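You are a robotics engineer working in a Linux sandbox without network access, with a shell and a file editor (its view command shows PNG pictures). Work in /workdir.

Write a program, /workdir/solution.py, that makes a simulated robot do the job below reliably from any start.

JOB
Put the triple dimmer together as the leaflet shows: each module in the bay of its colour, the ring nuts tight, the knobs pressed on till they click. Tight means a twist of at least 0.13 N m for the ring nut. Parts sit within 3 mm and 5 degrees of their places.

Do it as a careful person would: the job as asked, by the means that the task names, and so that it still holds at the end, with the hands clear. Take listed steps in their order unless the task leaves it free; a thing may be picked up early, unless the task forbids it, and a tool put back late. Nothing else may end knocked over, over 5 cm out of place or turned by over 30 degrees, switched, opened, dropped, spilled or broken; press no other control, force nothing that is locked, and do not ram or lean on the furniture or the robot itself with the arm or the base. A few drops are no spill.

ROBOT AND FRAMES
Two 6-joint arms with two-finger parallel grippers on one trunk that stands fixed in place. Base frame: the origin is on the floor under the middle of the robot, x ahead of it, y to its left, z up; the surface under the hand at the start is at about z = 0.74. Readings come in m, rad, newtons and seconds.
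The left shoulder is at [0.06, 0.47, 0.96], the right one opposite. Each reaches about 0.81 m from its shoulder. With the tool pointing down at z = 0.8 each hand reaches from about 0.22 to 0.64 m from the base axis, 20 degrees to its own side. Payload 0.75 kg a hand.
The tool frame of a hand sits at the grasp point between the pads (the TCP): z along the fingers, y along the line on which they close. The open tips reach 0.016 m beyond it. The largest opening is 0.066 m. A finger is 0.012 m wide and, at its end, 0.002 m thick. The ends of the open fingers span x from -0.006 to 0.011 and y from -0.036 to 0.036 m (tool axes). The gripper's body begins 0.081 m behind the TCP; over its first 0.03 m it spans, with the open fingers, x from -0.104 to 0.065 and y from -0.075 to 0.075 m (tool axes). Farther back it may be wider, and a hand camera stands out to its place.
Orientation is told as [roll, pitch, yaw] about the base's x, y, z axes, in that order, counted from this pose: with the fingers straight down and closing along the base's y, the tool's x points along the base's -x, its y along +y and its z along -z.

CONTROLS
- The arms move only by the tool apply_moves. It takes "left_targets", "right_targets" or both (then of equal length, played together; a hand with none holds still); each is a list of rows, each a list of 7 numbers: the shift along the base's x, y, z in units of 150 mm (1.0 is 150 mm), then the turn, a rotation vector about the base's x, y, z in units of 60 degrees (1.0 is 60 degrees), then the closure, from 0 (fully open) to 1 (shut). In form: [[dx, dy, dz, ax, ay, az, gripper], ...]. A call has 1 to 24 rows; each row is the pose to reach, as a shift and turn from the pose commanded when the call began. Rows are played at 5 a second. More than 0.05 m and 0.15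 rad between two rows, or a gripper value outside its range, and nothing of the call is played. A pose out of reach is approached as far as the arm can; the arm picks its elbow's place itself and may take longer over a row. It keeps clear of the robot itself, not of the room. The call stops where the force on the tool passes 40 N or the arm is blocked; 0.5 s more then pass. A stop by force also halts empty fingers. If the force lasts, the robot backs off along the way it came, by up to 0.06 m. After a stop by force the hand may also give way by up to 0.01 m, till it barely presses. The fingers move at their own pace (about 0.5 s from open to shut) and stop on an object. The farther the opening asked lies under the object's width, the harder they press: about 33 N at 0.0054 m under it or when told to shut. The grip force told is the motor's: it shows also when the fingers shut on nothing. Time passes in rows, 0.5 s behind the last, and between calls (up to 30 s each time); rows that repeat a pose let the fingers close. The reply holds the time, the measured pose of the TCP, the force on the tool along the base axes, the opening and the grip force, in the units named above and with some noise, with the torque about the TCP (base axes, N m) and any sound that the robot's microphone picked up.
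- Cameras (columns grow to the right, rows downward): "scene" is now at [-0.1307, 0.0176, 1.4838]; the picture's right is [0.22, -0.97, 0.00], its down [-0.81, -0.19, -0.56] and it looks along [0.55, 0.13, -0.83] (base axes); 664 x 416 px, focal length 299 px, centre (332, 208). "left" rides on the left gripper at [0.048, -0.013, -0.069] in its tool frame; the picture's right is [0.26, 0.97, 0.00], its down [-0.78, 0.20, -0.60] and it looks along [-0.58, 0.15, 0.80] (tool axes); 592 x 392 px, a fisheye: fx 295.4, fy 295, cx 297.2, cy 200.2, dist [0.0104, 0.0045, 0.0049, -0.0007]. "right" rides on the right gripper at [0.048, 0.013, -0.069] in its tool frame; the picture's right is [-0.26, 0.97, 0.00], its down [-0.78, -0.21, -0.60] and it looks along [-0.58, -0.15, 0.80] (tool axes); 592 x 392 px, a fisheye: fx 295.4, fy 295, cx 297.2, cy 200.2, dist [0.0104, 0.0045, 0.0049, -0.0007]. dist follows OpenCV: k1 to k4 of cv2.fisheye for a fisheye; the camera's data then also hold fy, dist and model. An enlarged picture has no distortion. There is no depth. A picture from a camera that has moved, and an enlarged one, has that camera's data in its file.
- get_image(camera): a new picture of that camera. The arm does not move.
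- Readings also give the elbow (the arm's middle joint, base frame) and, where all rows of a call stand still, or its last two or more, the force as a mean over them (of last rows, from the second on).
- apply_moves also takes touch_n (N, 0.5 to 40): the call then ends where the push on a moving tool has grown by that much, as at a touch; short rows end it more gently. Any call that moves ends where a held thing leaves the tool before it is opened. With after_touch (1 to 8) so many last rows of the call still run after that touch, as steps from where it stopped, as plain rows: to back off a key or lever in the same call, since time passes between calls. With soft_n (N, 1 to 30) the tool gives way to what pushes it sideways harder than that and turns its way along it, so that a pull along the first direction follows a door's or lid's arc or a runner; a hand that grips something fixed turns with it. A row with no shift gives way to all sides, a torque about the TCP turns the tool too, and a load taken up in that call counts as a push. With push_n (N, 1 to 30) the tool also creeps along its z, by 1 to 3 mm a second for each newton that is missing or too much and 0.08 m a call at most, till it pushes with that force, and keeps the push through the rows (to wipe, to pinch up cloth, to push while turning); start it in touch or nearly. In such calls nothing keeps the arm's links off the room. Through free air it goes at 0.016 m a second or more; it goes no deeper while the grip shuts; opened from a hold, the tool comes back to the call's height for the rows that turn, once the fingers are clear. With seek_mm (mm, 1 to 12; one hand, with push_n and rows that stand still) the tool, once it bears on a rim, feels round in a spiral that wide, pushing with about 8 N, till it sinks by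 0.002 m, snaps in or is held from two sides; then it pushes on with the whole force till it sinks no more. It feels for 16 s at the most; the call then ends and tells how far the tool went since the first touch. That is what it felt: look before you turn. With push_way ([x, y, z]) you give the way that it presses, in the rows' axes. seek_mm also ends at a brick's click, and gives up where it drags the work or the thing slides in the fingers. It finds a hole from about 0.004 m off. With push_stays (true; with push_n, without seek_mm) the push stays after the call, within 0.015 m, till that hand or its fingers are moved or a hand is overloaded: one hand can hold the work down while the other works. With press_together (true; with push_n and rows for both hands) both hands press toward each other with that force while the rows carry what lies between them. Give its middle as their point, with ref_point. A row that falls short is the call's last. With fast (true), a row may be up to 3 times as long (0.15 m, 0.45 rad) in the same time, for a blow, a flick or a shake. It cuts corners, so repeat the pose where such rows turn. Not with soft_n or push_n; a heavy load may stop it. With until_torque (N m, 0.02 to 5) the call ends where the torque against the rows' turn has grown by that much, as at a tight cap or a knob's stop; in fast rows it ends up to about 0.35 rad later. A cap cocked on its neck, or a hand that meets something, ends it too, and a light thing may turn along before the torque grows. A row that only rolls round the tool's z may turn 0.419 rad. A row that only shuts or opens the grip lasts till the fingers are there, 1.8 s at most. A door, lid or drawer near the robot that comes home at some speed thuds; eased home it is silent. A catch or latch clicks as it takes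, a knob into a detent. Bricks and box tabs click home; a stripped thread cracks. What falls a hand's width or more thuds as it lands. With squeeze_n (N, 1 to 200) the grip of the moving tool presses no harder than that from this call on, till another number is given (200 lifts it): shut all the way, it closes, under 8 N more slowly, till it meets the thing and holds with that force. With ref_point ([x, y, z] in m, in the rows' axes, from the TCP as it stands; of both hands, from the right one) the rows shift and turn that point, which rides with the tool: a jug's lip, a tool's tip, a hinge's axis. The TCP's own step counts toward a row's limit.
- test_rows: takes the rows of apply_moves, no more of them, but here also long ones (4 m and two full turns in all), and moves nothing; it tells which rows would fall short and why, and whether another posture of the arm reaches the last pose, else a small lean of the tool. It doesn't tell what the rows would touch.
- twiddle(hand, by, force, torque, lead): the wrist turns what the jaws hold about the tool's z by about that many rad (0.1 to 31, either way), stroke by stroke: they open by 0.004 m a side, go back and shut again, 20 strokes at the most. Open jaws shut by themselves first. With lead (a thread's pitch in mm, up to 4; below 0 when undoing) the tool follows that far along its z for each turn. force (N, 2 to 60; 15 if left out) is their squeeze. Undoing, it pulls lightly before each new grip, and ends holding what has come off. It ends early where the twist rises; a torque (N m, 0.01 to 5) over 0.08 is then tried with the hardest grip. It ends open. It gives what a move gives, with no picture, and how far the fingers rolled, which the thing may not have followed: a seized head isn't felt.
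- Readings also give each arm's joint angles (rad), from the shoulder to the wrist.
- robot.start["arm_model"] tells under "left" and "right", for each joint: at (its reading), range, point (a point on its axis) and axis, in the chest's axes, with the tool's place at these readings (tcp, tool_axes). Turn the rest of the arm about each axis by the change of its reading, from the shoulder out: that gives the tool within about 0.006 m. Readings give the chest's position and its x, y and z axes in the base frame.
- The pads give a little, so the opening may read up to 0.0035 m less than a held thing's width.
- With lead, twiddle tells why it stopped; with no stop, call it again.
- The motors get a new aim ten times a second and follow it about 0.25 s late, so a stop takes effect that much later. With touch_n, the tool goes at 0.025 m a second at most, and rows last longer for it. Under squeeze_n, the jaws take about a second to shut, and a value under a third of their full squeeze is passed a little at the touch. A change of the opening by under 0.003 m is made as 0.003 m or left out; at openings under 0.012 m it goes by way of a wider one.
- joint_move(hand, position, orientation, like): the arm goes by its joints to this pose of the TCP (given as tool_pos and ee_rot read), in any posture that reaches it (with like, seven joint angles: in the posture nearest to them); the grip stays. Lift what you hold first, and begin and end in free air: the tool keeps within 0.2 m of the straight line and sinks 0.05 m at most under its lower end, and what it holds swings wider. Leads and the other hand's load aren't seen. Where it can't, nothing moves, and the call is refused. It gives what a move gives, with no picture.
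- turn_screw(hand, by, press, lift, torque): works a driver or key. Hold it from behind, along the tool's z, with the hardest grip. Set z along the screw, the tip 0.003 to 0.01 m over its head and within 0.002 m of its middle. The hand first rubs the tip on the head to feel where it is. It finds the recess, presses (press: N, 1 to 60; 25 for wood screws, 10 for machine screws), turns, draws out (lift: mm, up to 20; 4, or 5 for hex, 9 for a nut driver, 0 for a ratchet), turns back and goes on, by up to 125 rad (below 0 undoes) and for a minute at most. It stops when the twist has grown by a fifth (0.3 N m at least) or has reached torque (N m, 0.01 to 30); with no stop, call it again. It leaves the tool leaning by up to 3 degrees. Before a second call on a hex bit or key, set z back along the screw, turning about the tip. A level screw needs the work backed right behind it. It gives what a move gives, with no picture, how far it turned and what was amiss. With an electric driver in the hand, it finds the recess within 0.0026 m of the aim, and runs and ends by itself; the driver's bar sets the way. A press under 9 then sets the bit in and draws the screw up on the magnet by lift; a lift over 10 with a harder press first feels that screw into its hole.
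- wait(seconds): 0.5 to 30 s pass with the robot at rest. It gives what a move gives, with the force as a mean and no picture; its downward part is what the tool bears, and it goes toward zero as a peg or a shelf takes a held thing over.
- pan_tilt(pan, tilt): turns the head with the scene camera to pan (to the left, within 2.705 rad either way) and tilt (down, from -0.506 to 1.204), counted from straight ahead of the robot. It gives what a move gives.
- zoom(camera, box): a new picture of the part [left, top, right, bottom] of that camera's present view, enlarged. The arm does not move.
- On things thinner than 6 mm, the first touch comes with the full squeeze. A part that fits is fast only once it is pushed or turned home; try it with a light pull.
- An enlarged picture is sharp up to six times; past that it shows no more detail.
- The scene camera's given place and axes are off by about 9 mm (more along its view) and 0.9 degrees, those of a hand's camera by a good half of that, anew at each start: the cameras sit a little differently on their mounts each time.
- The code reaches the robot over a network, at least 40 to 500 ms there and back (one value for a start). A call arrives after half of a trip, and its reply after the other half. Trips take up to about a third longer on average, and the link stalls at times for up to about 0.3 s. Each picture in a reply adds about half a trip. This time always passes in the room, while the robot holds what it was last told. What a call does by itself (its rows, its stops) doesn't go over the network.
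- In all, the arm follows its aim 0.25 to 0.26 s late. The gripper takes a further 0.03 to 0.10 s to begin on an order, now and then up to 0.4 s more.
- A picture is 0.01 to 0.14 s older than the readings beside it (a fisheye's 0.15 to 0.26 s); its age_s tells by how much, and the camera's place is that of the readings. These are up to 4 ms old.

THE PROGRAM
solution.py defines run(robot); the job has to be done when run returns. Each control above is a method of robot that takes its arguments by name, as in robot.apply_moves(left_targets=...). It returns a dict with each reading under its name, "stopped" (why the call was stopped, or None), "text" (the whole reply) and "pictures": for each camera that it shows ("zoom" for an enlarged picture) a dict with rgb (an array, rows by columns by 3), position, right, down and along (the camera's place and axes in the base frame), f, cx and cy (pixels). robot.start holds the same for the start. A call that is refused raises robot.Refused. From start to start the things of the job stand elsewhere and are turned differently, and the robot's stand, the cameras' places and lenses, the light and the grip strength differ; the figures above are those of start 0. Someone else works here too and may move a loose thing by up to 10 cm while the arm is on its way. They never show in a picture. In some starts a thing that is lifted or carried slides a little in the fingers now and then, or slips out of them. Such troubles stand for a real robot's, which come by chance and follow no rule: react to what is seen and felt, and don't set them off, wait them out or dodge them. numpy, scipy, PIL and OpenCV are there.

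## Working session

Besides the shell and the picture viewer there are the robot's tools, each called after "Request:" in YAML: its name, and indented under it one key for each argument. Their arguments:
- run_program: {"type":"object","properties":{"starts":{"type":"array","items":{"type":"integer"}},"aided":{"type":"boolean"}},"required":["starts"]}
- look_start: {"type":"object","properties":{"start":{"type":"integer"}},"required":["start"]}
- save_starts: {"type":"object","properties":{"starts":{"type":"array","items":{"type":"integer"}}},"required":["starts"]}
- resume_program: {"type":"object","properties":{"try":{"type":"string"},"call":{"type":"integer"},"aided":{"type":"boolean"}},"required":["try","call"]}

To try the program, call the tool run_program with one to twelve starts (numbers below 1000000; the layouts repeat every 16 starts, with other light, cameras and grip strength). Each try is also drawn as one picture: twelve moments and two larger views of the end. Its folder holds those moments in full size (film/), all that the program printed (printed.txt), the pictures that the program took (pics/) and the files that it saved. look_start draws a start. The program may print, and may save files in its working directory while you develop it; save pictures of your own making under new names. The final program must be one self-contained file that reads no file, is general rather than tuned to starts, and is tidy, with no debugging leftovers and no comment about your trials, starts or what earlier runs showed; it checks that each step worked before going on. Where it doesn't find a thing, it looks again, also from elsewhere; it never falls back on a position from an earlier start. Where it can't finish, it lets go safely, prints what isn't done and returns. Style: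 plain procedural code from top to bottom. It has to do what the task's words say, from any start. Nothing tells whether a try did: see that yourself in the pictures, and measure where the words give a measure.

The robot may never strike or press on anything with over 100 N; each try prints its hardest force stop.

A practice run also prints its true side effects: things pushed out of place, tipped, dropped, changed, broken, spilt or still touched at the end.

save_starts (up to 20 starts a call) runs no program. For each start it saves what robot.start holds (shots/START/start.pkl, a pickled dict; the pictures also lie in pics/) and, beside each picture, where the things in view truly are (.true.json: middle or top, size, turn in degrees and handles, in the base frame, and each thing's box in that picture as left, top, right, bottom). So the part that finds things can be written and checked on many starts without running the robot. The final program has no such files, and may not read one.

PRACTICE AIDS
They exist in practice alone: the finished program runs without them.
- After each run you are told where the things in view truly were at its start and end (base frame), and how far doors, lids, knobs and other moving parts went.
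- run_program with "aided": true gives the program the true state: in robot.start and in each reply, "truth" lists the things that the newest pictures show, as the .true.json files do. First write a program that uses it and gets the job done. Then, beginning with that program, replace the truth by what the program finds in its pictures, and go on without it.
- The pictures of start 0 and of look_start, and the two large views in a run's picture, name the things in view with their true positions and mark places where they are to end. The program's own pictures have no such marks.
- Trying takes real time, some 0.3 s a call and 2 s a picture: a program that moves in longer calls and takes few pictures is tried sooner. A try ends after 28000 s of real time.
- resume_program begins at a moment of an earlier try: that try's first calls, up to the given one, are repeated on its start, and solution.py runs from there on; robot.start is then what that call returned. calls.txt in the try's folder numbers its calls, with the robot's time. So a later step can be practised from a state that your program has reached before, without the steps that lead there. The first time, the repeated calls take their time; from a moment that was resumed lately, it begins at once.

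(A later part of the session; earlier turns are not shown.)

```bash
cd /workdir; cat dev/dbg.py; cat dev/e9.py
```

```text
np.set_printoptions(precision=4, suppress=True, linewidth=170)
import pickle, time
def mm(v): return np.round(np.asarray(v)*1000,1)
def dg(v): return np.round(np.degrees(v),1)
def draw(p,model,pose,sc=1,col=(0,255,0),im=None):
    if im is None: im=cv2.resize(p['rgb'][:,:,::-1].copy(),None,fx=sc,fy=sc,interpolation=cv2.INTER_CUBIC)
    E=seen_edges(p,model,pose)
    for q in project(p,carry(pose,E[:,:3])):
        cv2.circle(im,tuple(np.round(((q+.5)*sc-.5)*16).astype(int)),14,col,-1,cv2.LINE_AA,4)
    return im
def slim(p): return {k:v for k,v in p.items() if k!='smooth' and not isinstance(k,tuple)}
def retone(p):
    q=develop(dict(p,camera='scene'),'scene'); return dict(p,smooth=q['smooth'])
def tile(ims,cols,name='/workdir/tmp/m.png',w=None):
    if w: ims=[cv2.resize(i,(w,int(round(w*i.shape[0]/i.shape[1]))),interpolation=cv2.INTER_AREA) for i in ims]
    H=max(i.shape[0] for i in ims); W=max(i.shape[1] for i in ims)
    ims=[cv2.copyMakeBorder(i,0,H-i.shape[0],0,W-i.shape[1],0) for i in ims]
    while len(ims)%cols: ims.append(ims[0]*0)
    cv2.imwrite(name,np.vstack([np.hstack(ims[i:i+cols]) for i in range(0,len(ims),cols)]))
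def label(im,t,y=14): cv2.putText(im,t,(3,y),0,.5,(0,255,255),1,cv2.LINE_AA); return im
def offline(s):
    st=pickle.load(open(f'/workdir/shots/{s}/start.pkl','rb')); state.update(reading=st,start=st,scene_fix=np.eye(4))
    for h in HANDS: set_up_arm(h,st)
    return st
NOTES=[]
def note(tag,p,model=None,fit=None,**kw):
    n=len(NOTES); rec=dict(tag=tag,pic=slim(p),fit=fit,truth=state['reading'].get('truth'),t=state['reading']['time_s'],errors={h:arms[h]['errors'] for h in HANDS},**kw)
    NOTES.append(tag)
    if 'robot' in state:
        import os; os.makedirs('n',exist_ok=True)
        rec['pic']=dict(rec['pic'],rgb=cv2.imencode('.png',p['rgb'])[1])
        pickle.dump(rec,open('n/%03d.pkl'%n,'wb'))
        im=p['rgb'][:,:,::-1].copy()
        if fit and fit.get('pose') is not None: im=draw(p,model,fit['pose'])
        cv2.imwrite('n/%03d.jpg'%n,label(im,'%d %s %s'%(n,tag,'%.2f'%fit['quality'] if fit else '')))
def load(f):
    r=pickle.load(open(f,'rb')); r['pic']['rgb']=cv2.imdecode(r['pic']['rgb'],1); r['pic']=retone(r['pic']); return r
_command=command; CALLS=[0]
def command(name,**a):
    r=_command(name,**a); CALLS[0]+=1; return r
def checkpoint(name):
    import os; os.makedirs('ck',exist_ok=True)
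    pickle.dump((dict((k,v) for k,v in state.items() if k not in('robot','reading')),arms,CALLS[0],len(NOTES)),open(f'ck/{name}.pkl','wb')); print('CK',name,'calls',CALLS[0],'t',state['reading']['time_s'])
def restore(robot,f):
    s,a,c,n=pickle.load(open('/workdir/runs/'+f,'rb')); state.update(s); arms.update(a); state.update(robot=robot,reading=robot.start); CALLS[0]=c
def to_world(t):
    c=carry(state['W'],t['centre']); return c
def true_of(name,near=None,cam='scene'):
    T=[t for t in command('get_image',camera=cam)['truth'] if name in t['name']]
    if near is not None: T.sort(key=lambda t:norm(to_world(t)-near))
    return T[0] if T else None
def show(t):
    return None if t is None else (t['name'],'rel',mm(carry(inv(state['housing']),to_world(t))).tolist(),t['yaw'],t['tilt'],{k:v for k,v in t.items() if k not in('name','centre','yaw','tilt','size','box','foot_top_z')})
def said(r): return [l for l in r['text'].split('\n') if not l.startswith(('left','right','time_s','chest','head'))]
def basic_setup(robot):
    state.update(robot=robot, reading=robot.start, start=robot.start, scene_fix=np.eye(4), fixtures=[], parts=[])
    for h in HANDS: set_up_arm(h, robot.start)
    for h in HANDS: park(h)
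    housing,ov,close=find_housing(); state['housing']=housing
    note('overview',ov,BOARD,dict(pose=housing,quality=0),housing=housing)
    truth=list(robot.start['truth'])
    truth+=[t for t in command('get_image',camera='scene')['truth'] if min(norm(np.subtract(t['centre'],u['centre'])) for u in truth)>.005]
    TH=[t for t in truth if t['name']=='insulating shield'][0]['centre']+np.array([.035,.225,0]); state['W']=W=housing@inv(shift(TH[0],TH[1],.752)); state['truth']=truth
    state['fixtures']=[body(housing,(*BOARD_HALF,6),(*BOARD_MIDDLE,-6)),body(housing@shift(.178,0,-.012)@spin(Y,25*DEG),(100,400,160),(100,0,160)),body(housing,(250,150,60),(0,600,48))]
exec(open('/workdir/dev/x_common.py').read())
def roll(h,to,push=0,step=None,**o):
    a=pushing(h,joints_now(h),-push*Z); b=a.copy(); b[5]=to*arms[h]['signs'][5]
    return send(h,[a,b,b] if step is None else [*np.linspace(a,b,int(abs(a[5]-b[5])/step)+2),b],**o)
def rep(h,r,seat,tag=''):
    T=tool_now(h); t=true_of('nut',seat,cam=h); s=arms[h]['signs'][5]
    print(tag,'t %.1f'%r['time_s'],'q6 %.3f aim %.3f'%(s*joints_now(h)[5],s*arms[h]['aim'][5]),'tq %.2f'%(T[:3,2]@r[h+'_torque']),'F',r[h+'_contact_force'],'w',r[h+'_grip_width'],r[h+'_gripper_force'],'tool',mm(T[:3,3]-seat),'nut',t and (mm(carry(inv(state['housing']),to_world(t))).tolist(),t['yaw'],t['tilt']),said(r) or '')
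def swivel(h,seat,angle,swing=.14,**o):
    T=tool_now(h); n=int(abs(angle)/swing)+2
    return follow(h,joints_for(h,shift(*seat)@spin(-Z,np.linspace(0,angle,n)[1:])@shift(*-seat)@T),swing=.143,free=False,**o)
def relax(h): return send(h,[pushing(h,joints_now(h),0*Z)])
def run(robot):
    restore(robot,'023_start23/ck/anchored.pkl'); H=state['housing']; h='left'; s=arms[h]['signs'][5]
    seat=carry(tool_now(h),(.0025,0,.0195)); seat[2]=.788
    relax(h); grip(h,200)
    r=swivel(h,seat,-1.0); rep(h,r,seat,'undo')
    r=swivel(h,seat,2.0,until_torque=.15); rep(h,r,seat,'until')
    r=command('wait',seconds=.5); rep(h,r,seat,'wait')
    for k in range(3):
        r=swivel(h,seat,.6); rep(h,r,seat,'crank')
    set_jaws(h,.034); glide(h,shift(z=.04)@tool_now(h),free=False); anchor(h)
    t=thing('knob',carry(H,(.087,-.02,0))); t=thing('knob',carry(H,(.078,.226,0))); c=to_world(t); pose=shift(c[0],c[1],.752)
    best=None
    for az in span(np.pi,10*DEG):
        for az2 in span(np.pi,10*DEG):
            g=tool_for(attitude(az,0),carry(pose,(0,0,0)),(3,0,24)); g2=tool_for(attitude(az2,0),seat,(3,0,24))
            j1,j2=joints_for(h,g),joints_for(h,g2)
            m=min(joint_margin(j1),joint_margin(j2))-.01*abs(j2[5])-.01*abs(j1[5])
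            if best is None or m>best[0]: best=(m,g,g2,j1,j2)
    m,g,g2,j1,j2=best; print(m,j1,j2); G=inv(pose)@g
    set_jaws(h,.05); travel(h,shift(z=.04)@pose@G)
    pose,_=look(h,'before',KNOB,pose,(0,0,12),.035,[.004,.004,.0005,.01,.01,.001])
    pose=shift(pose[0,3],pose[1,3],.752)
    lower(h,pose@G,(22,8,0),True); relax(h); grip(h,200); inhand=inv(tool_now(h))@pose
    lower(h,pose@G,(30,),True)
    now,p=look(h,'held',KNOB,tool_now(h)@inhand,(0,0,12),.03,[.003]*3+[.1,.1,.001],.003); inhand=inv(p['tool'])@now
    travel(h,shift(z=.07)@pose@G); travel(h,shift(z=.04)@g2)
    now,p=look(h,'held2',KNOB,tool_now(h)@inhand,(0,0,12),.03,[.003]*3+[.1,.1,.001],.003); inhand=inv(p['tool'])@now
    print('inhand',mm(inhand[:3,3]),inhand[:3,2])
    g=tool_for(g2,seat,inhand[:3,3]/MM)
    lower(h,g,(30,24)); lower(h,g,(18,14,10),free=False); checkpoint('knob_on')
    for f in(2,5,8,12,16,20,25,30):
        a=pushing(h,joints_now(h),-f*Z); r=send(h,[a]*4); t=true_of('knob',seat,cam=h)
        print(f,'F',r[h+'_contact_force'],mm(tool_now(h)[:3,3]-g[:3,3]),t and show(t),said(r))
    relax(h); set_jaws(h,.05); glide(h,shift(z=.04)@tool_now(h),free=False); print(show(true_of('knob',seat,cam=h))); note('after',take_close_up(h,seat,.04))
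```

```bash
cd /workdir; cat dev/x_common.py dev/e6.py dev/e7.py; cat tmp/pl1.py tmp/mk.py; cat tmp/truth.txt | head -40
```

```text
def tool_for(rot,point,pinch=(3.3,0,11)):
    T=rot.copy(); T[:3,3]=point-T[:3,:3]@(np.array(pinch)*MM); return T
def lower(hand,goal,heights,quiet=False,**o):
    for hgt in heights:
        g=shift(z=hgt*MM)@goal; r=glide(hand,g,stride=.006,**o); T=tool_now(hand)
        if not quiet or hgt==heights[-1]: print('   at',hgt,'err',mm(T[:3,3]-g[:3,3]),mm(turn_vector(T[:3,:3]@g[:3,:3].T)),'F',r[hand+'_contact_force'],r['stopped'] or '',said(r) or '')
def thing(name,near=None):
    T=[t for t in state['truth'] if name in t['name']]
    if near is not None: T.sort(key=lambda t:norm(to_world(t)[:2]-near[:2]))
    return T[0]
def look(h,tag,model,pose,centre,radius,spread,search=.006,yaws=(0,)):
    p=take_close_up(h,carry(pose,np.array(centre)*MM),radius)
    c=sweep([p],model,[pose@spin(Z,a) for a in yaws],view_shifts(p,search,search/15),.0005,3)
    f=best_fit([p],model,c,spread,prior=pose,reaches=(8,6,4,3,2,2)); note(tag,p,model,f)
    d=untwist(inv(pose)@f['pose']); print('  look',tag,'q %.2f'%f['quality'],mm(d[:3]),dg(d[3:])); return f['pose'],p
def grip(h,squeeze):
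    r=set_jaws(h,0,squeeze_n=squeeze); r=command('wait',seconds=.6); print('  grip',r[h+'_grip_width'],r[h+'_gripper_force'],said(r))
exec(open('/workdir/dev/x_common.py').read())
def run(robot):
    restore(robot,'014_start23/ck/cal.pkl'); H=state['housing']
    for name,h,bay,lean in(('red','left',0,-25),('blue','left',50,0),('green','right',-50,-10)):
        if h=='right': park('left')
        t=thing(name); c=to_world(t); pose=shift(c[0],c[1],.752)@spin(Z,(t['yaw']+90)*DEG+heading(H[:3,0]))
        goals=[H@shift(0,bay*MM,.004)@spin(Z,a) for a in(0,np.pi)]
        best=None
        for az in span(np.pi,10*DEG):
            for ln in (lean,lean-10,lean-20,lean-30):
                g=tool_for(attitude(az,ln*DEG),carry(pose,(0,0,.0335+.002*abs(np.sin(ln*DEG))*2))); G=inv(pose)@g
                for goal in goals:
                    m=min(joint_margin(joints_for(h,g)),joint_margin(joints_for(h,goal@G)))-abs(ln-lean)*.02
                    if best is None or m>best[0]: best=(m,G,goal,ln)
        m,G,goal,ln=best; print(name,'margin',m,ln)
        set_jaws(h,.03); travel(h,shift(z=.045)@pose@G)
        pose,_=look(h,'before',MODULE,pose,(0,0,25),.04,[.004,.004,.002,.01,.01,.1])
        pose=shift(pose[0,3],pose[1,3],.752)@spin(Z,heading(pose[:3,0]))
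        lower(h,pose@G,(20,6,0),True); grip(h,15); inhand=inv(tool_now(h))@pose
        lower(h,pose@G,(30,),True)
        now,p=look(h,'held',MODULE,tool_now(h)@inhand,(0,0,15),.035,[.003]*3+[.1]*3,.003); inhand=inv(p['tool'])@now
        travel(h,shift(z=.07)@pose@G); travel(h,shift(z=.06)@goal@inv(inhand))
        now,p=look(h,'held2',MODULE,tool_now(h)@inhand,(0,0,15),.035,[.003]*3+[.1]*3,.003); inhand=inv(p['tool'])@now
        H2,_=look(h,'housing',HOUSING,H,(0,bay/2,25),.08,[.002]*3+[.01]*3,.003)
        g=H2@inv(H)@goal@inv(inhand)
        lower(h,g,(42,33,29)); lower(h,g,(22,12,3,-2),free=False)
        now,p=look(h,'in',MODULE,tool_now(h)@inhand,(0,0,15),.035,[.003]*3+[.1]*3,.003)
        r=set_jaws(h,.022); print(said(r)); glide(h,shift(z=.04)@tool_now(h))
        print(show(true_of(name,cam=h)))
    park('right'); checkpoint('modules')
exec(open('/workdir/dev/x_common.py').read())
def run(robot):
    restore(robot,'015_start23/ck/modules.pkl'); H=state['housing']; h='right'
    for name,z,lean,az in(('shield',30,15,-90),('face plate',33,-40,90)):
        t=thing(name); c=to_world(t); pose=shift(c[0],c[1],.761)@spin(Z,heading(H[:3,0])); goal=H@shift(z=z*MM)
        g=tool_for(attitude(heading(H[:3,0])+az*DEG,lean*DEG),carry(pose,(0,0,.0015)),(3.3-np.sign(lean)*2,0,13)); G=inv(pose)@g
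        print(name,joints_for(h,g),joints_for(h,goal@G),'tips',mm(carry(G,FINGER[:2]*MM)))
        set_jaws(h,.066); travel(h,shift(z=.05)@pose@G)
        pose,_=look(h,'before',PLATE,pose,(0,0,0),.09,[.004,.004,.002,.01,.01,.1],yaws=span(.03,.015))
        pose=shift(pose[0,3],pose[1,3],.761)@spin(Z,heading(pose[:3,0]))
        lower(h,pose@G,(20,8,0),True); grip(h,20 if z==30 else 200); inhand=inv(tool_now(h))@pose
        lower(h,pose@G,(30,),True); print(command('wait',seconds=1)['right_mean force'])
        now,p=look(h,'held',PLATE,tool_now(h)@inhand,(0,0,0),.09,[.003]*3+[.1]*3,.003); inhand=inv(p['tool'])@now
        travel(h,shift(z=.07)@pose@G); travel(h,shift(z=.05)@goal@inv(inhand))
        now,p=look(h,'held2',PLATE,tool_now(h)@inhand,(0,0,0),.09,[.003]*3+[.1]*3,.003); inhand=inv(p['tool'])@now
        g=goal@inv(inhand)
        lower(h,g,(38,30,20,14)); lower(h,g,(6,2,-2),free=False)
        now,p=look(h,'in',PLATE,tool_now(h)@inhand,(0,0,0),.09,[.003]*3+[.1]*3,.003); print(mm(untwist(inv(goal)@now)))
        r=set_jaws(h,.066); print(said(r)); glide(h,shift(z=.05)@tool_now(h))
        look(h,'after',PLATE,goal,(0,0,0),.09,[.003]*3+[.1]*3,.003)
        print(show(true_of(name,cam=h)))
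    park('right'); checkpoint('plates')
import sys; sys.path.insert(0,'/workdir/dev')
from lib import *
def scene(s):
    offline(0); D=pickle.load(open(f'/workdir/tmp/scene{s}.pkl','rb')); state.update(parts=[],clutter=D['clutter'],failures=[],sounds=[],housing=D['H'])
    for h in HANDS: arms[h]['errors'][6:12]=untwist(D['W'])
    state['parts']=[dict(name=n,kind=KINDS[n],pose=straighten(KINDS[n],p)) for n,p in D['parts']]
    return D['H']
if __name__=='__main__':
  for s in [int(a) for a in sys.argv[1:]]:
    H=scene(s); print('---',s)
    seats={'green':[(-50,3)],'red':[(0,3)],'blue':[(50,3)],'shield':[(0,29)],'face plate':[(0,32)],'nut':[(y,40) for y in BAYS],'knob':[(y,37) for y in BAYS]}
    for name,ss in seats.items():
        for part,(y,z) in zip(sorted([p for p in state['parts'] if p['name']==name],key=lambda p:p['pose'][1,3]),ss):
            k=part['kind']; seat=shift(0,y*MM,z*MM); at=mm(carry(inv(H),middle_of(part))).round()
            goals=H@seat@spin(Z,ALL_ROUND if k['round'] else np.array([0,np.pi])); out=''; t0=time.time(); tilt=dg(angle_between(part['pose'][:3,2],Z))
            for i in range(4):
                m=plan(part,goals)
                if not m: out+=' NONE'; break
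                g=m['hold']; out+=' | %s w%d %d>%d c%.1f'%(m['hand'][0],g['width']/MM,round(dg(angle_between((part['pose']@g['tool'])[:3,2],-Z))),round(dg(angle_between((m['place']@g['tool'])[:3,2],-Z))),m['cost'])
                if m['final']: break
                part['pose']=straighten(k,m['place']); out+=' @%s'%mm(carry(inv(H),middle_of(part)))[:2].round()
            part['pose']=H@seat; part['seat']=seat
            if tilt>5 or 'NO' in out or '@' in out or m['cost']>2: print(' ',name,at,tilt,out,'%.1fs'%(time.time()-t0))
# cache a planning scene per start: single-view survey, improved by two-view fits where there are close-ups
import sys; sys.path.insert(0,'/workdir/dev')
from lib import *
import glob,lib; lib.log=lambda *a:None; lib.note=lambda *a,**k:None
for s in [int(a) for a in sys.argv[1:]]:
    offline(0); state.update(parts=[],clutter=[],failures=[],sounds=[])
    T=pickle.load(open(f'/workdir/runs/025_start{s}/truth.pkl','rb')); H=state['housing']=T['housing']; W=T['W']
    P=[load(f'/workdir/runs/025_start{s}/n/{n:03d}.pkl')['pic'] for n in range(5)]
    for h in HANDS: arms[h]['errors'][6:12]=untwist(W)
    state['white','scene']=white_of(P[1],H); spot_clutter(P[0])
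    for t in T['truth']:
        if 'plate' in t['name'] or 'shield' in t['name']: add_part('shield' if 'shield' in t['name'] else 'face plate',W@shift(*t['centre'])@shift(z=-.001),P[0])
    spot_parts(P[1:])
    fs=sorted(glob.glob(f'/workdir/runs/025_start{s}/n/*.pkl'))[15:]
    for a,b in zip(fs[::2],fs[1::2]):
        R=[load(a),load(b)]; t=R[0]['thing']; c=carry(W,t['centre'])
        part=min([p for p in state['parts'] if p['name'] in t['name']],key=lambda p:norm(middle_of(p)-c))
        if norm(middle_of(part)-c)>.03: print(s,'missing',t['name']); continue
        k=part['kind']; step=1.4*k['cell']*MM; t0=time.time()
        sh=grid(span(.004,step),span(.004,step),span(.012,step))@part['seen_from'].T
        F=fit_part([in_room(r['pic'],part) for r in R],k,middle_of(part),[frame(part['pose'][:3,:3]),*k['turns']],sh,.004,10)
        riv=[f['merit'] for f in F if .3<angle_between(f['pose'][:3,2],F[0]['pose'][:3,2])<(2.8 if k is NUT else 4)]
        part['pose']=shift(z=-.001)@F[0]['pose']; print(s,part['name'],'q %.2f merit %.0f riv %.0f'%(F[0]['quality'],F[0]['merit'],max(riv,default=-99)),dg(angle_between(part['pose'][:3,2],Z)),t['tilt'],'%.1f'%(time.time()-t0))
    for t in T['truth']:
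        for p in state['parts']:
            if p['name'] in t['name'] and t['tilt']==0 and p['kind'] is not PLATE and norm(middle_of(p)-carry(W,t['centre']))<.03:
                c=carry(W,t['centre']); p['pose']=shift(c[0],c[1],t['foot_top_z'][0])@spin(Z,(t['yaw']+90)*DEG+heading(H[:3,0]))
    pickle.dump(dict(H=H,W=W,clutter=state['clutter'],parts=[(p['name'],p['pose']) for p in state['parts']]),open(f'/workdir/tmp/scene{s%16}.pkl','wb'))
--- 0
   blue dimmer module [0.246, 0.187, 0.753] [0.026, 0.044, 0.053] yaw 3.0 tilt 90 [0.74, 0.766]
   brass face plate [0.495, -0.255, 0.762] [0.168, 0.058, 0.003] yaw -90.0 tilt 0 [0.761, 0.764]
   brass knob [0.369, 0.254, 0.764] [0.03, 0.03, 0.024] yaw -150.0 tilt 0 [0.752, 0.776]
   brass knob [0.497, 0.163, 0.764] [0.03, 0.03, 0.024] yaw -170.0 tilt 0 [0.752, 0.776]
   brass knob [0.622, 0.22, 0.754] [0.03, 0.03, 0.024] yaw -90.0 tilt 92 [0.736, 0.773]
   dimmer board [0.44, -0.03, 0.75] [0.64, 0.3, 0.021] yaw -90.0 tilt 0 [0.74, 0.761]
   dimmer housing [0.43, -0.03, 0.767] [0.168, 0.058, 0.03] yaw -90.0 tilt 0 [0.752, 0.782]
   green dimmer module [0.498, 0.312, 0.773] [0.026, 0.044, 0.053] yaw -27.0 tilt 18 [0.739, 0.806]
   grey t-shirt [0.403, 0.498, 0.781] None yaw None tilt None None
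   insulating shield [0.395, -0.255, 0.762] [0.168, 0.058, 0.003] yaw -90.0 tilt 0 [0.761, 0.764]
   leaflet [0.732, -0.145, 0.873] [0.42, 0.193, 0.265] yaw -92.0 tilt 0 [0.74, 1.005]
   red dimmer module [0.543, 0.08, 0.778] [0.026, 0.044, 0.053] yaw -127.0 tilt 0 [0.752, 0.805]
   ring nut [0.445, 0.132, 0.756] [0.02, 0.019, 0.008] yaw -15.0 tilt 0 [0.752, 0.76]
   ring nut [0.551, -0.001, 0.756] [0.02, 0.019, 0.008] yaw -134.0 tilt 0 [0.752, 0.76]
   ring nut [0.575, 0.283, 0.756] [0.02, 0.019, 0.008] yaw -86.0 tilt 0 [0.752, 0.76]
--- 1
   blue dimmer module [0.611, 0.279, 0.773] [0.026, 0.044, 0.053] yaw -81.0 tilt 23 [0.74, 0.806]
   brass face plate [0.495, -0.205, 0.762] [0.168, 0.058, 0.003] yaw -90.0 tilt 0 [0.761, 0.764]
   brass knob [0.306, -0.11, 0.764] [0.03, 0.03, 0.024] yaw 168.0 tilt 0 [0.752, 0.776]
   brass knob [0.445, 0.178, 0.764] [0.03, 0.03, 0.024] yaw -85.0 tilt 0 [0.752, 0.776]
   brass knob [0.584, 0.017, 0.764] [0.03, 0.03, 0.024] yaw 4.0 tilt 0 [0.752, 0.776]
   dimmer board [0.44, 0.02, 0.75] [0.64, 0.3, 0.021] yaw -90.0 tilt 0 [0.74, 0.761]
   dimmer housing [0.43, 0.02, 0.767] [0.168, 0.058, 0.03] yaw -90.0 tilt 0 [0.752, 0.782]
   green dimmer module [0.569, 0.101, 0.778] [0.026, 0.044, 0.053] yaw -131.0 tilt 0 [0.752, 0.805]
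   insulating shield [0.395, -0.205, 0.762] [0.168, 0.058, 0.003] yaw -90.0 tilt 0 [0.761, 0.764]
   red dimmer module [0.391, 0.254, 0.778] [0.026, 0.044, 0.053] yaw -110.0 tilt 0 [0.752, 0.805]
   ring nut [0.373, 0.153, 0.756] [0.02, 0.019, 0.008] yaw -103.0 tilt 0 [0.752, 0.76]
   ring nut [0.563, 0.16, 0.756] [0.02, 0.019, 0.008] yaw 124.0 tilt 0 [0.752, 0.76]
   ring nut [0.575, 0.321, 0.756] [0.02, 0.019, 0.008] yaw -84.0 tilt 0 [0.752, 0.76]
--- 2
   blue dimmer module [0.613, 0.254, 0.778] [0.026, 0.044, 0.053] yaw 82.0 tilt 0 [0.752, 0.805]
   brass face plate [0.545, -0.205, 0.762] [0.168, 0.058, 0.003] yaw -90.0 tilt 0 [0.761, 0.764]
   brass knob [0.341, 0.23, 0.764] [0.03, 0.03, 0.024] yaw 29.0 tilt 0 [0.752, 0.776]
   brass knob [0.398, 0.164, 0.764] [0.03, 0.03, 0.024] yaw 135.0 tilt 0 [0.752, 0.776]
   brass knob [0.5, 0.368, 0.754] [0.03, 0.03, 0.024] yaw -6.0 tilt 92 [0.736, 0.773]
   dimmer board [0.49, 0.02, 0.75] [0.64, 0.3, 0.021] yaw -90.0 tilt 0 [0.74, 0.761]
   dimmer housing [0.48, 0.02, 0.767] [0.168, 0.058, 0.03] yaw -90.0 tilt 0 [0.752, 0.782]
   green dimmer module [0.574, 0.071, 0.778] [0.026, 0.044, 0.053] yaw -50.0 tilt 0 [0.752, 0.805]
   grey t-shirt [0.453, 0.548, 0.781] None yaw None tilt None None
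```

View /workdir/start0/pics/000_scene.png

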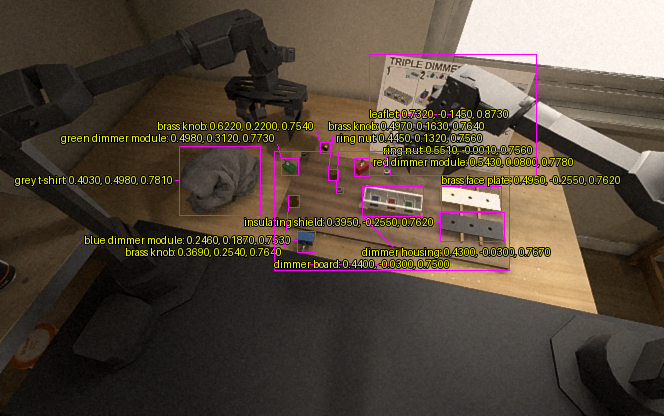

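```bash
cd /workdir; ls runs | tail -30; cat runs/024_start23/printed.txt | cut -c1-260 | head -50; cat runs/023_start23/printed.txt | cut -c1-200 | head -70; ls runs/024_start23
```

```text
008_start8
009_start7
010_start6
010_start8
011_start2
012_start2
013_start2
014_start23
015_start23
016_start23
017_start23
018_start23
019_start23
020_start23
021_start23
022_start23
023_start23
024_start23
025_start32
025_start33
025_start34
025_start35
025_start36
025_start37
025_start38
025_start40
025_start41
025_start42
025_start43
025_start44
  grip 0.0183 33.1 []
undo t 750.1 q6 -0.985 aim -0.994 tq 0.04 F [6.3, -9.1, -2.2] w 0.0183 33.4 tool [ 2.3  2.1 20.4] nut ([-2.0, 52.0, 40.0], 147.0, 0) 
until t 754.7 q6 0.191 aim 0.191 tq 0.08 F [-4.3, 5.9, 0.7] w 0.0183 32.9 tool [ 2.6 -0.5 20.4] nut ([-1.0, 51.0, 40.0], 86.0, 0) ['stopped in row 11 (left hand): the torque grew by the amount asked; the commanded pose is now the measured one']
wait t 756.6 q6 0.186 aim 0.191 tq 0.05 F [-3.9, 4.6, -0.1] w 0.0183 33.0 tool [ 2.6 -0.5 20.4] nut ([-1.0, 51.0, 40.0], 86.0, 0) 
crank t 759.8 q6 0.763 aim 0.784 tq -0.10 F [-1.6, 1.9, -4.6] w 0.0189 32.9 tool [ 1.5 -1.5 20.3] nut ([-1.0, 51.0, 40.0], 75.0, 0) 
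crank t 763.0 q6 1.331 aim 1.363 tq -0.17 F [3.8, -5.5, -2.8] w 0.0189 33.6 tool [-1.  -2.6 20.2] nut ([-0.0, 51.0, 40.0], 72.0, 0) 
crank t 766.1 q6 1.889 aim 1.934 tq -0.28 F [3.4, -5.9, 0.1] w 0.0186 32.6 tool [-5.6 -2.1 19.9] nut ([-0.0, 51.0, 40.0], 72.0, 0) 
0.07196896365610679 [ 0.5574  0.8568  1.1923 -0.036   1.1184 -0.0169] [ 0.8908  1.0306  0.7197 -0.0365  1.4164  2.7608]
  look before q 0.78 [-0.2  1.   0.9] [ 0.2 -0.2 -0. ]
   at 0 err [-1.   0.6 -0.8] [2.1 6.1 0. ] F [-6.0, 4.0, 2.1]  
  grip 0.0279 32.9 []
   at 30 err [-0.2  0.  -2. ] [-0.5  1.8 -1.9] F [-0.2, -0.7, -3.0]  
  look held q 0.82 [ 0.4 -0.1  1.3] [ 0.3 -0.4 -0. ]
  look held2 q 0.85 [ 1.2 -0.9 -0.1] [-0.   0.1  0. ]
inhand [ 2.4  0.9 21.8] [-0.0006 -0.0078 -1.    ]
   at 30 err [ 0.2 -0.6 -0.8] [-1.2 -1.9  5.9] F [9.0, -11.3, -1.0]  
   at 24 err [ 0.1  2.  -3.7] [ 8.3  6.8 -4.6] F [-2.3, 1.5, 0.3]  
   at 18 err [0.6 0.6 1.6] [-5.9 -3.7  5.4] F [9.3, -12.0, -1.3]  
   at 14 err [ 1.5 -0.6  5.5] [-11.7  -8.9   0.6] F [-1.4, 2.2, 1.3]  
   at 10 err [ 1. -0.  3.] [-5.3 -5.8  0.8] F [-6.8, 8.4, 0.5]  
CK knob_on calls 405 t 818.1
2 F [4.9, -5.3, 1.5] [0.9 1.8 7.9] ('brass knob', 'rel', [-1.0, 52.0, 56.0], -145.0, 0, {}) []
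5 F [4.9, -5.6, 5.2] [0.1 2.1 2.8] ('brass knob', 'rel', [-2.0, 52.0, 50.0], -145.0, 0, {}) []
8 F [0.7, -0.7, 11.6] [0.2 2.1 2.6] ('brass knob', 'rel', [-2.0, 52.0, 50.0], -145.0, 0, {}) []
12 F [2.9, -3.6, 15.9] [0.1 2.1 1.5] ('brass knob', 'rel', [-2.0, 52.0, 49.0], -145.0, 0, {}) ['heard: snap']
16 F [5.2, -7.1, 18.6] [ 0.   2.3 -1.1] ('brass knob', 'rel', [-2.0, 52.0, 49.0], -145.0, 0, {}) []
20 F [4.3, -5.0, 24.7] [-0.   2.9 -4.6] ('brass knob', 'rel', [-2.0, 52.0, 49.0], -145.0, 0, {}) []
25 F [6.4, -8.7, 34.9] [-0.   3.1 -4.6] ('brass knob', 'rel', [-2.0, 52.0, 49.0], -145.0, 0, {}) []
30 F [-1.9, 4.3, -0.5] [-0.4  2.8 -4.5] ('brass knob', 'rel', [-2.0, 52.0, 49.0], -145.0, 0, {}) ['stops so far: 1, the hardest at 42 N', 'stopped in row 3 (left hand): the force on the tool passed its limit at 42 N (the readings are from after the stop); the 
('brass knob', 'rel', [-2.0, 52.0, 49.0], -145.0, 0, {})
anchor 1.1999999999999318 [-0.5 -2.2  0.5  0.9 -1.9 -0.6]
drift -0.01 0 [-0.3  2.1 48.3]
     [-1.   3.8 45.1]     [-1.5  3.2 44. ]     [-1.3  3.5 43.9]     [-1.4  3.6 42.7]
drift 0.01 0 [-2.   1.3 49.3]
     [-0.3  0.3 56.6]     [ 0.3 -0.  56.8]     [ 1.3  0.2 57.5]     [ 1.   0.3 59.8]
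drift -0.01 1 [ 0.3 -0.3 51.6]
     [ 0.4  0.1 52. ]     [ 1.  -1.2 51.6]     [-0.1  0.5 51.1]     [ 0.8 -0.7 51.5]
drift 0.01 1 [-1.3  0.3 52.3]
     [-1.2  0.3 48.6]     [-0.7 -0.4 54.4]     [-1.2  0.5 51.9]     [-1.4  0.7 51.5]
  look nut q 0.64 [-2.1 -0.4  1.3] [-0.1 -0.  -0. ]
   at 0 err [ 0.4 -0.6  1. ] [-4.2  3.  -0.7] F [1.5, -1.3, 2.2]  
CK anchored calls 366 t 742.8
  grip 0.0186 18.4 []
20 t 747.9 q6 -0.015 aim -0.033 tq 0.12 F [-6.6, 8.6, -1.6] w 0.0186 18.4 tool [ 2.9 -1.8 22.2] nut ([-1.0, 50.0, 42.0], 90.0, 1) 
20 t 750.0 q6 -0.058 aim -0.073 tq 0.13 F [2.0, -1.5, -0.7] w 0.0186 18.9 tool [ 3.  -2.4 22.3] nut ([-1.0, 50.0, 42.0], 93.0, 1) 
20 t 752.2 q6 -0.098 aim -0.113 tq 0.08 F [-2.0, 2.4, -1.9] w 0.0186 18.8 tool [ 3.  -2.3 22.1] nut ([-1.0, 50.0, 42.0], 95.0, 1) 
20 t 754.3 q6 -0.141 aim -0.153 tq 0.08 F [4.2, -5.4, -0.8] w 0.0186 18.6 tool [ 2.7 -2.  21.5] nut ([-1.0, 50.0, 41.0], 97.0, 1) 
20 t 756.4 q6 -0.177 aim -0.193 tq 0.10 F [0.2, 0.4, -0.4] w 0.0186 18.7 tool [ 2.8 -1.9 21.3] nut ([-2.0, 50.0, 41.0], 99.0, 1) 
20 t 758.7 q6 -0.220 aim -0.233 tq 0.11 F [-0.6, 1.9, -1.2] w 0.0186 18.5 tool [ 2.8 -1.8 21.2] nut ([-2.0, 50.0, 41.0], 102.0, 1) 
20 t 760.9 q6 -0.261 aim -0.273 tq 0.10 F [0.6, 0.1, -1.1] w 0.0186 18.4 tool [ 2.9 -1.7 21.2] nut ([-2.0, 50.0, 41.0], 104.0, 1) 
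20 t 763.0 q6 -0.303 aim -0.313 tq 0.06 F [-0.7, 1.9, -2.8] w 0.0186 18.6 tool [ 2.9 -1.6 21.2] nut ([-2.0, 50.0, 41.0], 107.0, 1) 
  grip 0.0186 18.9 []
20 t 768.1 q6 -0.262 aim -0.265 tq 0.04 F [4.1, -5.9, -2.2] w 0.0186 18.0 tool [ 2.9 -1.5 21.1] nut ([-2.0, 50.0, 41.0], 107.0, 0) 
20 t 770.3 q6 -0.228 aim -0.225 tq -0.02 F [8.4, -9.5, -0.1] w 0.0186 18.0 tool [ 2.7 -0.9 20.2] nut ([-2.0, 51.0, 40.0], 107.0, 0) 
20 t 772.4 q6 -0.191 aim -0.185 tq -0.05 F [3.0, -3.0, -2.6] w 0.0183 18.0 tool [ 2.7 -0.9 20.2] nut ([-1.0, 51.0, 40.0], 106.0, 0) 
20 t 774.6 q6 -0.156 aim -0.145 tq -0.09 F [2.7, -5.2, -2.9] w 0.0183 17.6 tool [ 2.6 -0.8 20.2] nut ([-1.0, 51.0, 40.0], 104.0, 0) 
20 t 776.7 q6 -0.117 aim -0.105 tq -0.11 F [2.6, -2.7, -2.3] w 0.0183 16.7 tool [ 2.6 -0.8 20.2] nut ([-1.0, 51.0, 40.0], 103.0, 0) 
20 t 778.9 q6 -0.072 aim -0.065 tq -0.12 F [2.8, -4.1, -2.5] w 0.0183 18.1 tool [ 2.5 -0.7 20.3] nut ([-1.0, 51.0, 40.0], 100.0, 0) 
20 t 781.0 q6 -0.040 aim -0.025 tq -0.07 F [3.4, -3.5, -2.5] w 0.0183 17.6 tool [ 2.5 -0.6 20.3] nut ([-1.0, 51.0, 40.0], 99.0, 0) 
20 t 783.2 q6 0.003 aim 0.015 tq -0.13 F [-2.2, 3.6, -3.7] w 0.0183 17.5 tool [ 2.5 -0.6 20.3] nut ([-1.0, 51.0, 40.0], 97.0, 0) 
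20 t 785.3 q6 0.047 aim 0.055 tq -0.12 F [-2.0, 1.5, -3.9] w 0.0183 17.3 tool [ 2.5 -0.6 20.5] nut ([-1.0, 51.0, 40.0], 95.0, 0) 
20 t 787.4 q6 0.082 aim 0.095 tq -0.11 F [-1.9, 1.6, -2.4] w 0.0183 18.2 tool [ 2.6 -0.6 20.6] nut ([-1.0, 51.0, 40.0], 93.0, 0) 
20 t 789.6 q6 0.125 aim 0.135 tq -0.07 F [-5.1, 5.3, -3.3] w 0.0186 17.7 tool [ 2.6 -0.6 22. ] nut ([-1.0, 51.0, 42.0], 91.0, 1) 
20 t 791.8 q6 0.159 aim 0.175 tq -0.14 F [-4.5, 6.0, -2.6] w 0.0186 17.4 tool [ 2.9 -0.8 22.5] nut ([-0.0, 51.0, 42.0], 90.0, 1) 
20 t 793.9 q6 0.197 aim 0.215 tq -0.14 F [2.3, -2.0, -0.6] w 0.0186 18.1 tool [ 3.4 -1.  22.5] nut ([-0.0, 51.0, 42.0], 88.0, 1) 
20 t 796.1 q6 0.235 aim 0.255 tq -0.19 F [4.0, -4.3, -0.4] w 0.0186 18.3 tool [ 3.4 -1.  22.3] nut ([-0.0, 51.0, 42.0], 86.0, 1) 
  grip 0.0183 33.3 []
200 t 801.1 q6 0.284 aim 0.306 tq -0.19 F [-2.7, 3.6, -4.2] w 0.0183 33.1 tool [ 3.  -1.1 22.9] nut ([-0.0, 51.0, 42.0], 83.0, 1) 
200 t 803.2 q6 0.344 aim 0.366 tq -0.24 F [5.7, -6.9, -0.7] w 0.0183 32.9 tool [ 3.2 -1.  22.2] nut ([-0.0, 51.0, 42.0], 80.0, 1) 
200 t 805.4 q6 0.397 aim 0.426 tq -0.26 F [-5.1, 4.8, -3.3] w 0.0183 33.1 tool [ 3.  -1.  22.4] nut ([-0.0, 51.0, 42.0], 77.0, 1) 
200 t 807.5 q6 0.452 aim 0.486 tq -0.30 F [6.0, -6.8, 0.0] w 0.0183 33.5 tool [ 3.1 -1.2 21.7] nut ([-0.0, 51.0, 41.0], 75.0, 1) 
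200 t 809.7 q6 0.518 aim 0.546 tq -0.24 F [-4.2, 4.7, -4.1] w 0.0186 33.0 tool [ 2.8 -0.8 21.8] nut ([-0.0, 51.0, 42.0], 74.0, 1) 
200 t 811.8 q6 0.584 aim 0.606 tq -0.23 F [-2.5, 0.7, -2.4] w 0.0186 32.8 tool [ 2.9 -0.7 22.1] nut ([-0.0, 51.0, 42.0], 73.0, 1) 
200 t 813.9 q6 0.644 aim 0.666 tq -0.19 F [-0.5, 0.2, -2.5] w 0.0189 32.8 tool [ 2.9 -0.9 22.1] nut ([-0.0, 51.0, 42.0], 73.0, 1) 
200 t 816.1 q6 0.712 aim 0.726 tq -0.14 F [0.8, -0.5, -2.9] w 0.0189 33.1 tool [ 2.8 -1.1 22. ] nut ([-0.0, 51.0, 42.0], 73.0, 1) 
200 t 818.2 q6 0.775 aim 0.786 tq -0.11 F [-4.7, 5.9, -3.4] w 0.0189 33.4 tool [ 2.7 -1.2 21.9] nut ([-0.0, 51.0, 41.0], 73.0, 1) 
200 t 820.4 q6 0.838 aim 0.846 tq -0.06 F [-1.4, 1.5, -2.7] w 0.0186 33.0 tool [ 2.6 -1.1 21.5] nut ([-0.0, 51.0, 41.0], 73.0, 0) 
calls.txt
ck
film
film.png
n
pics
printed.txt
solution.py
```

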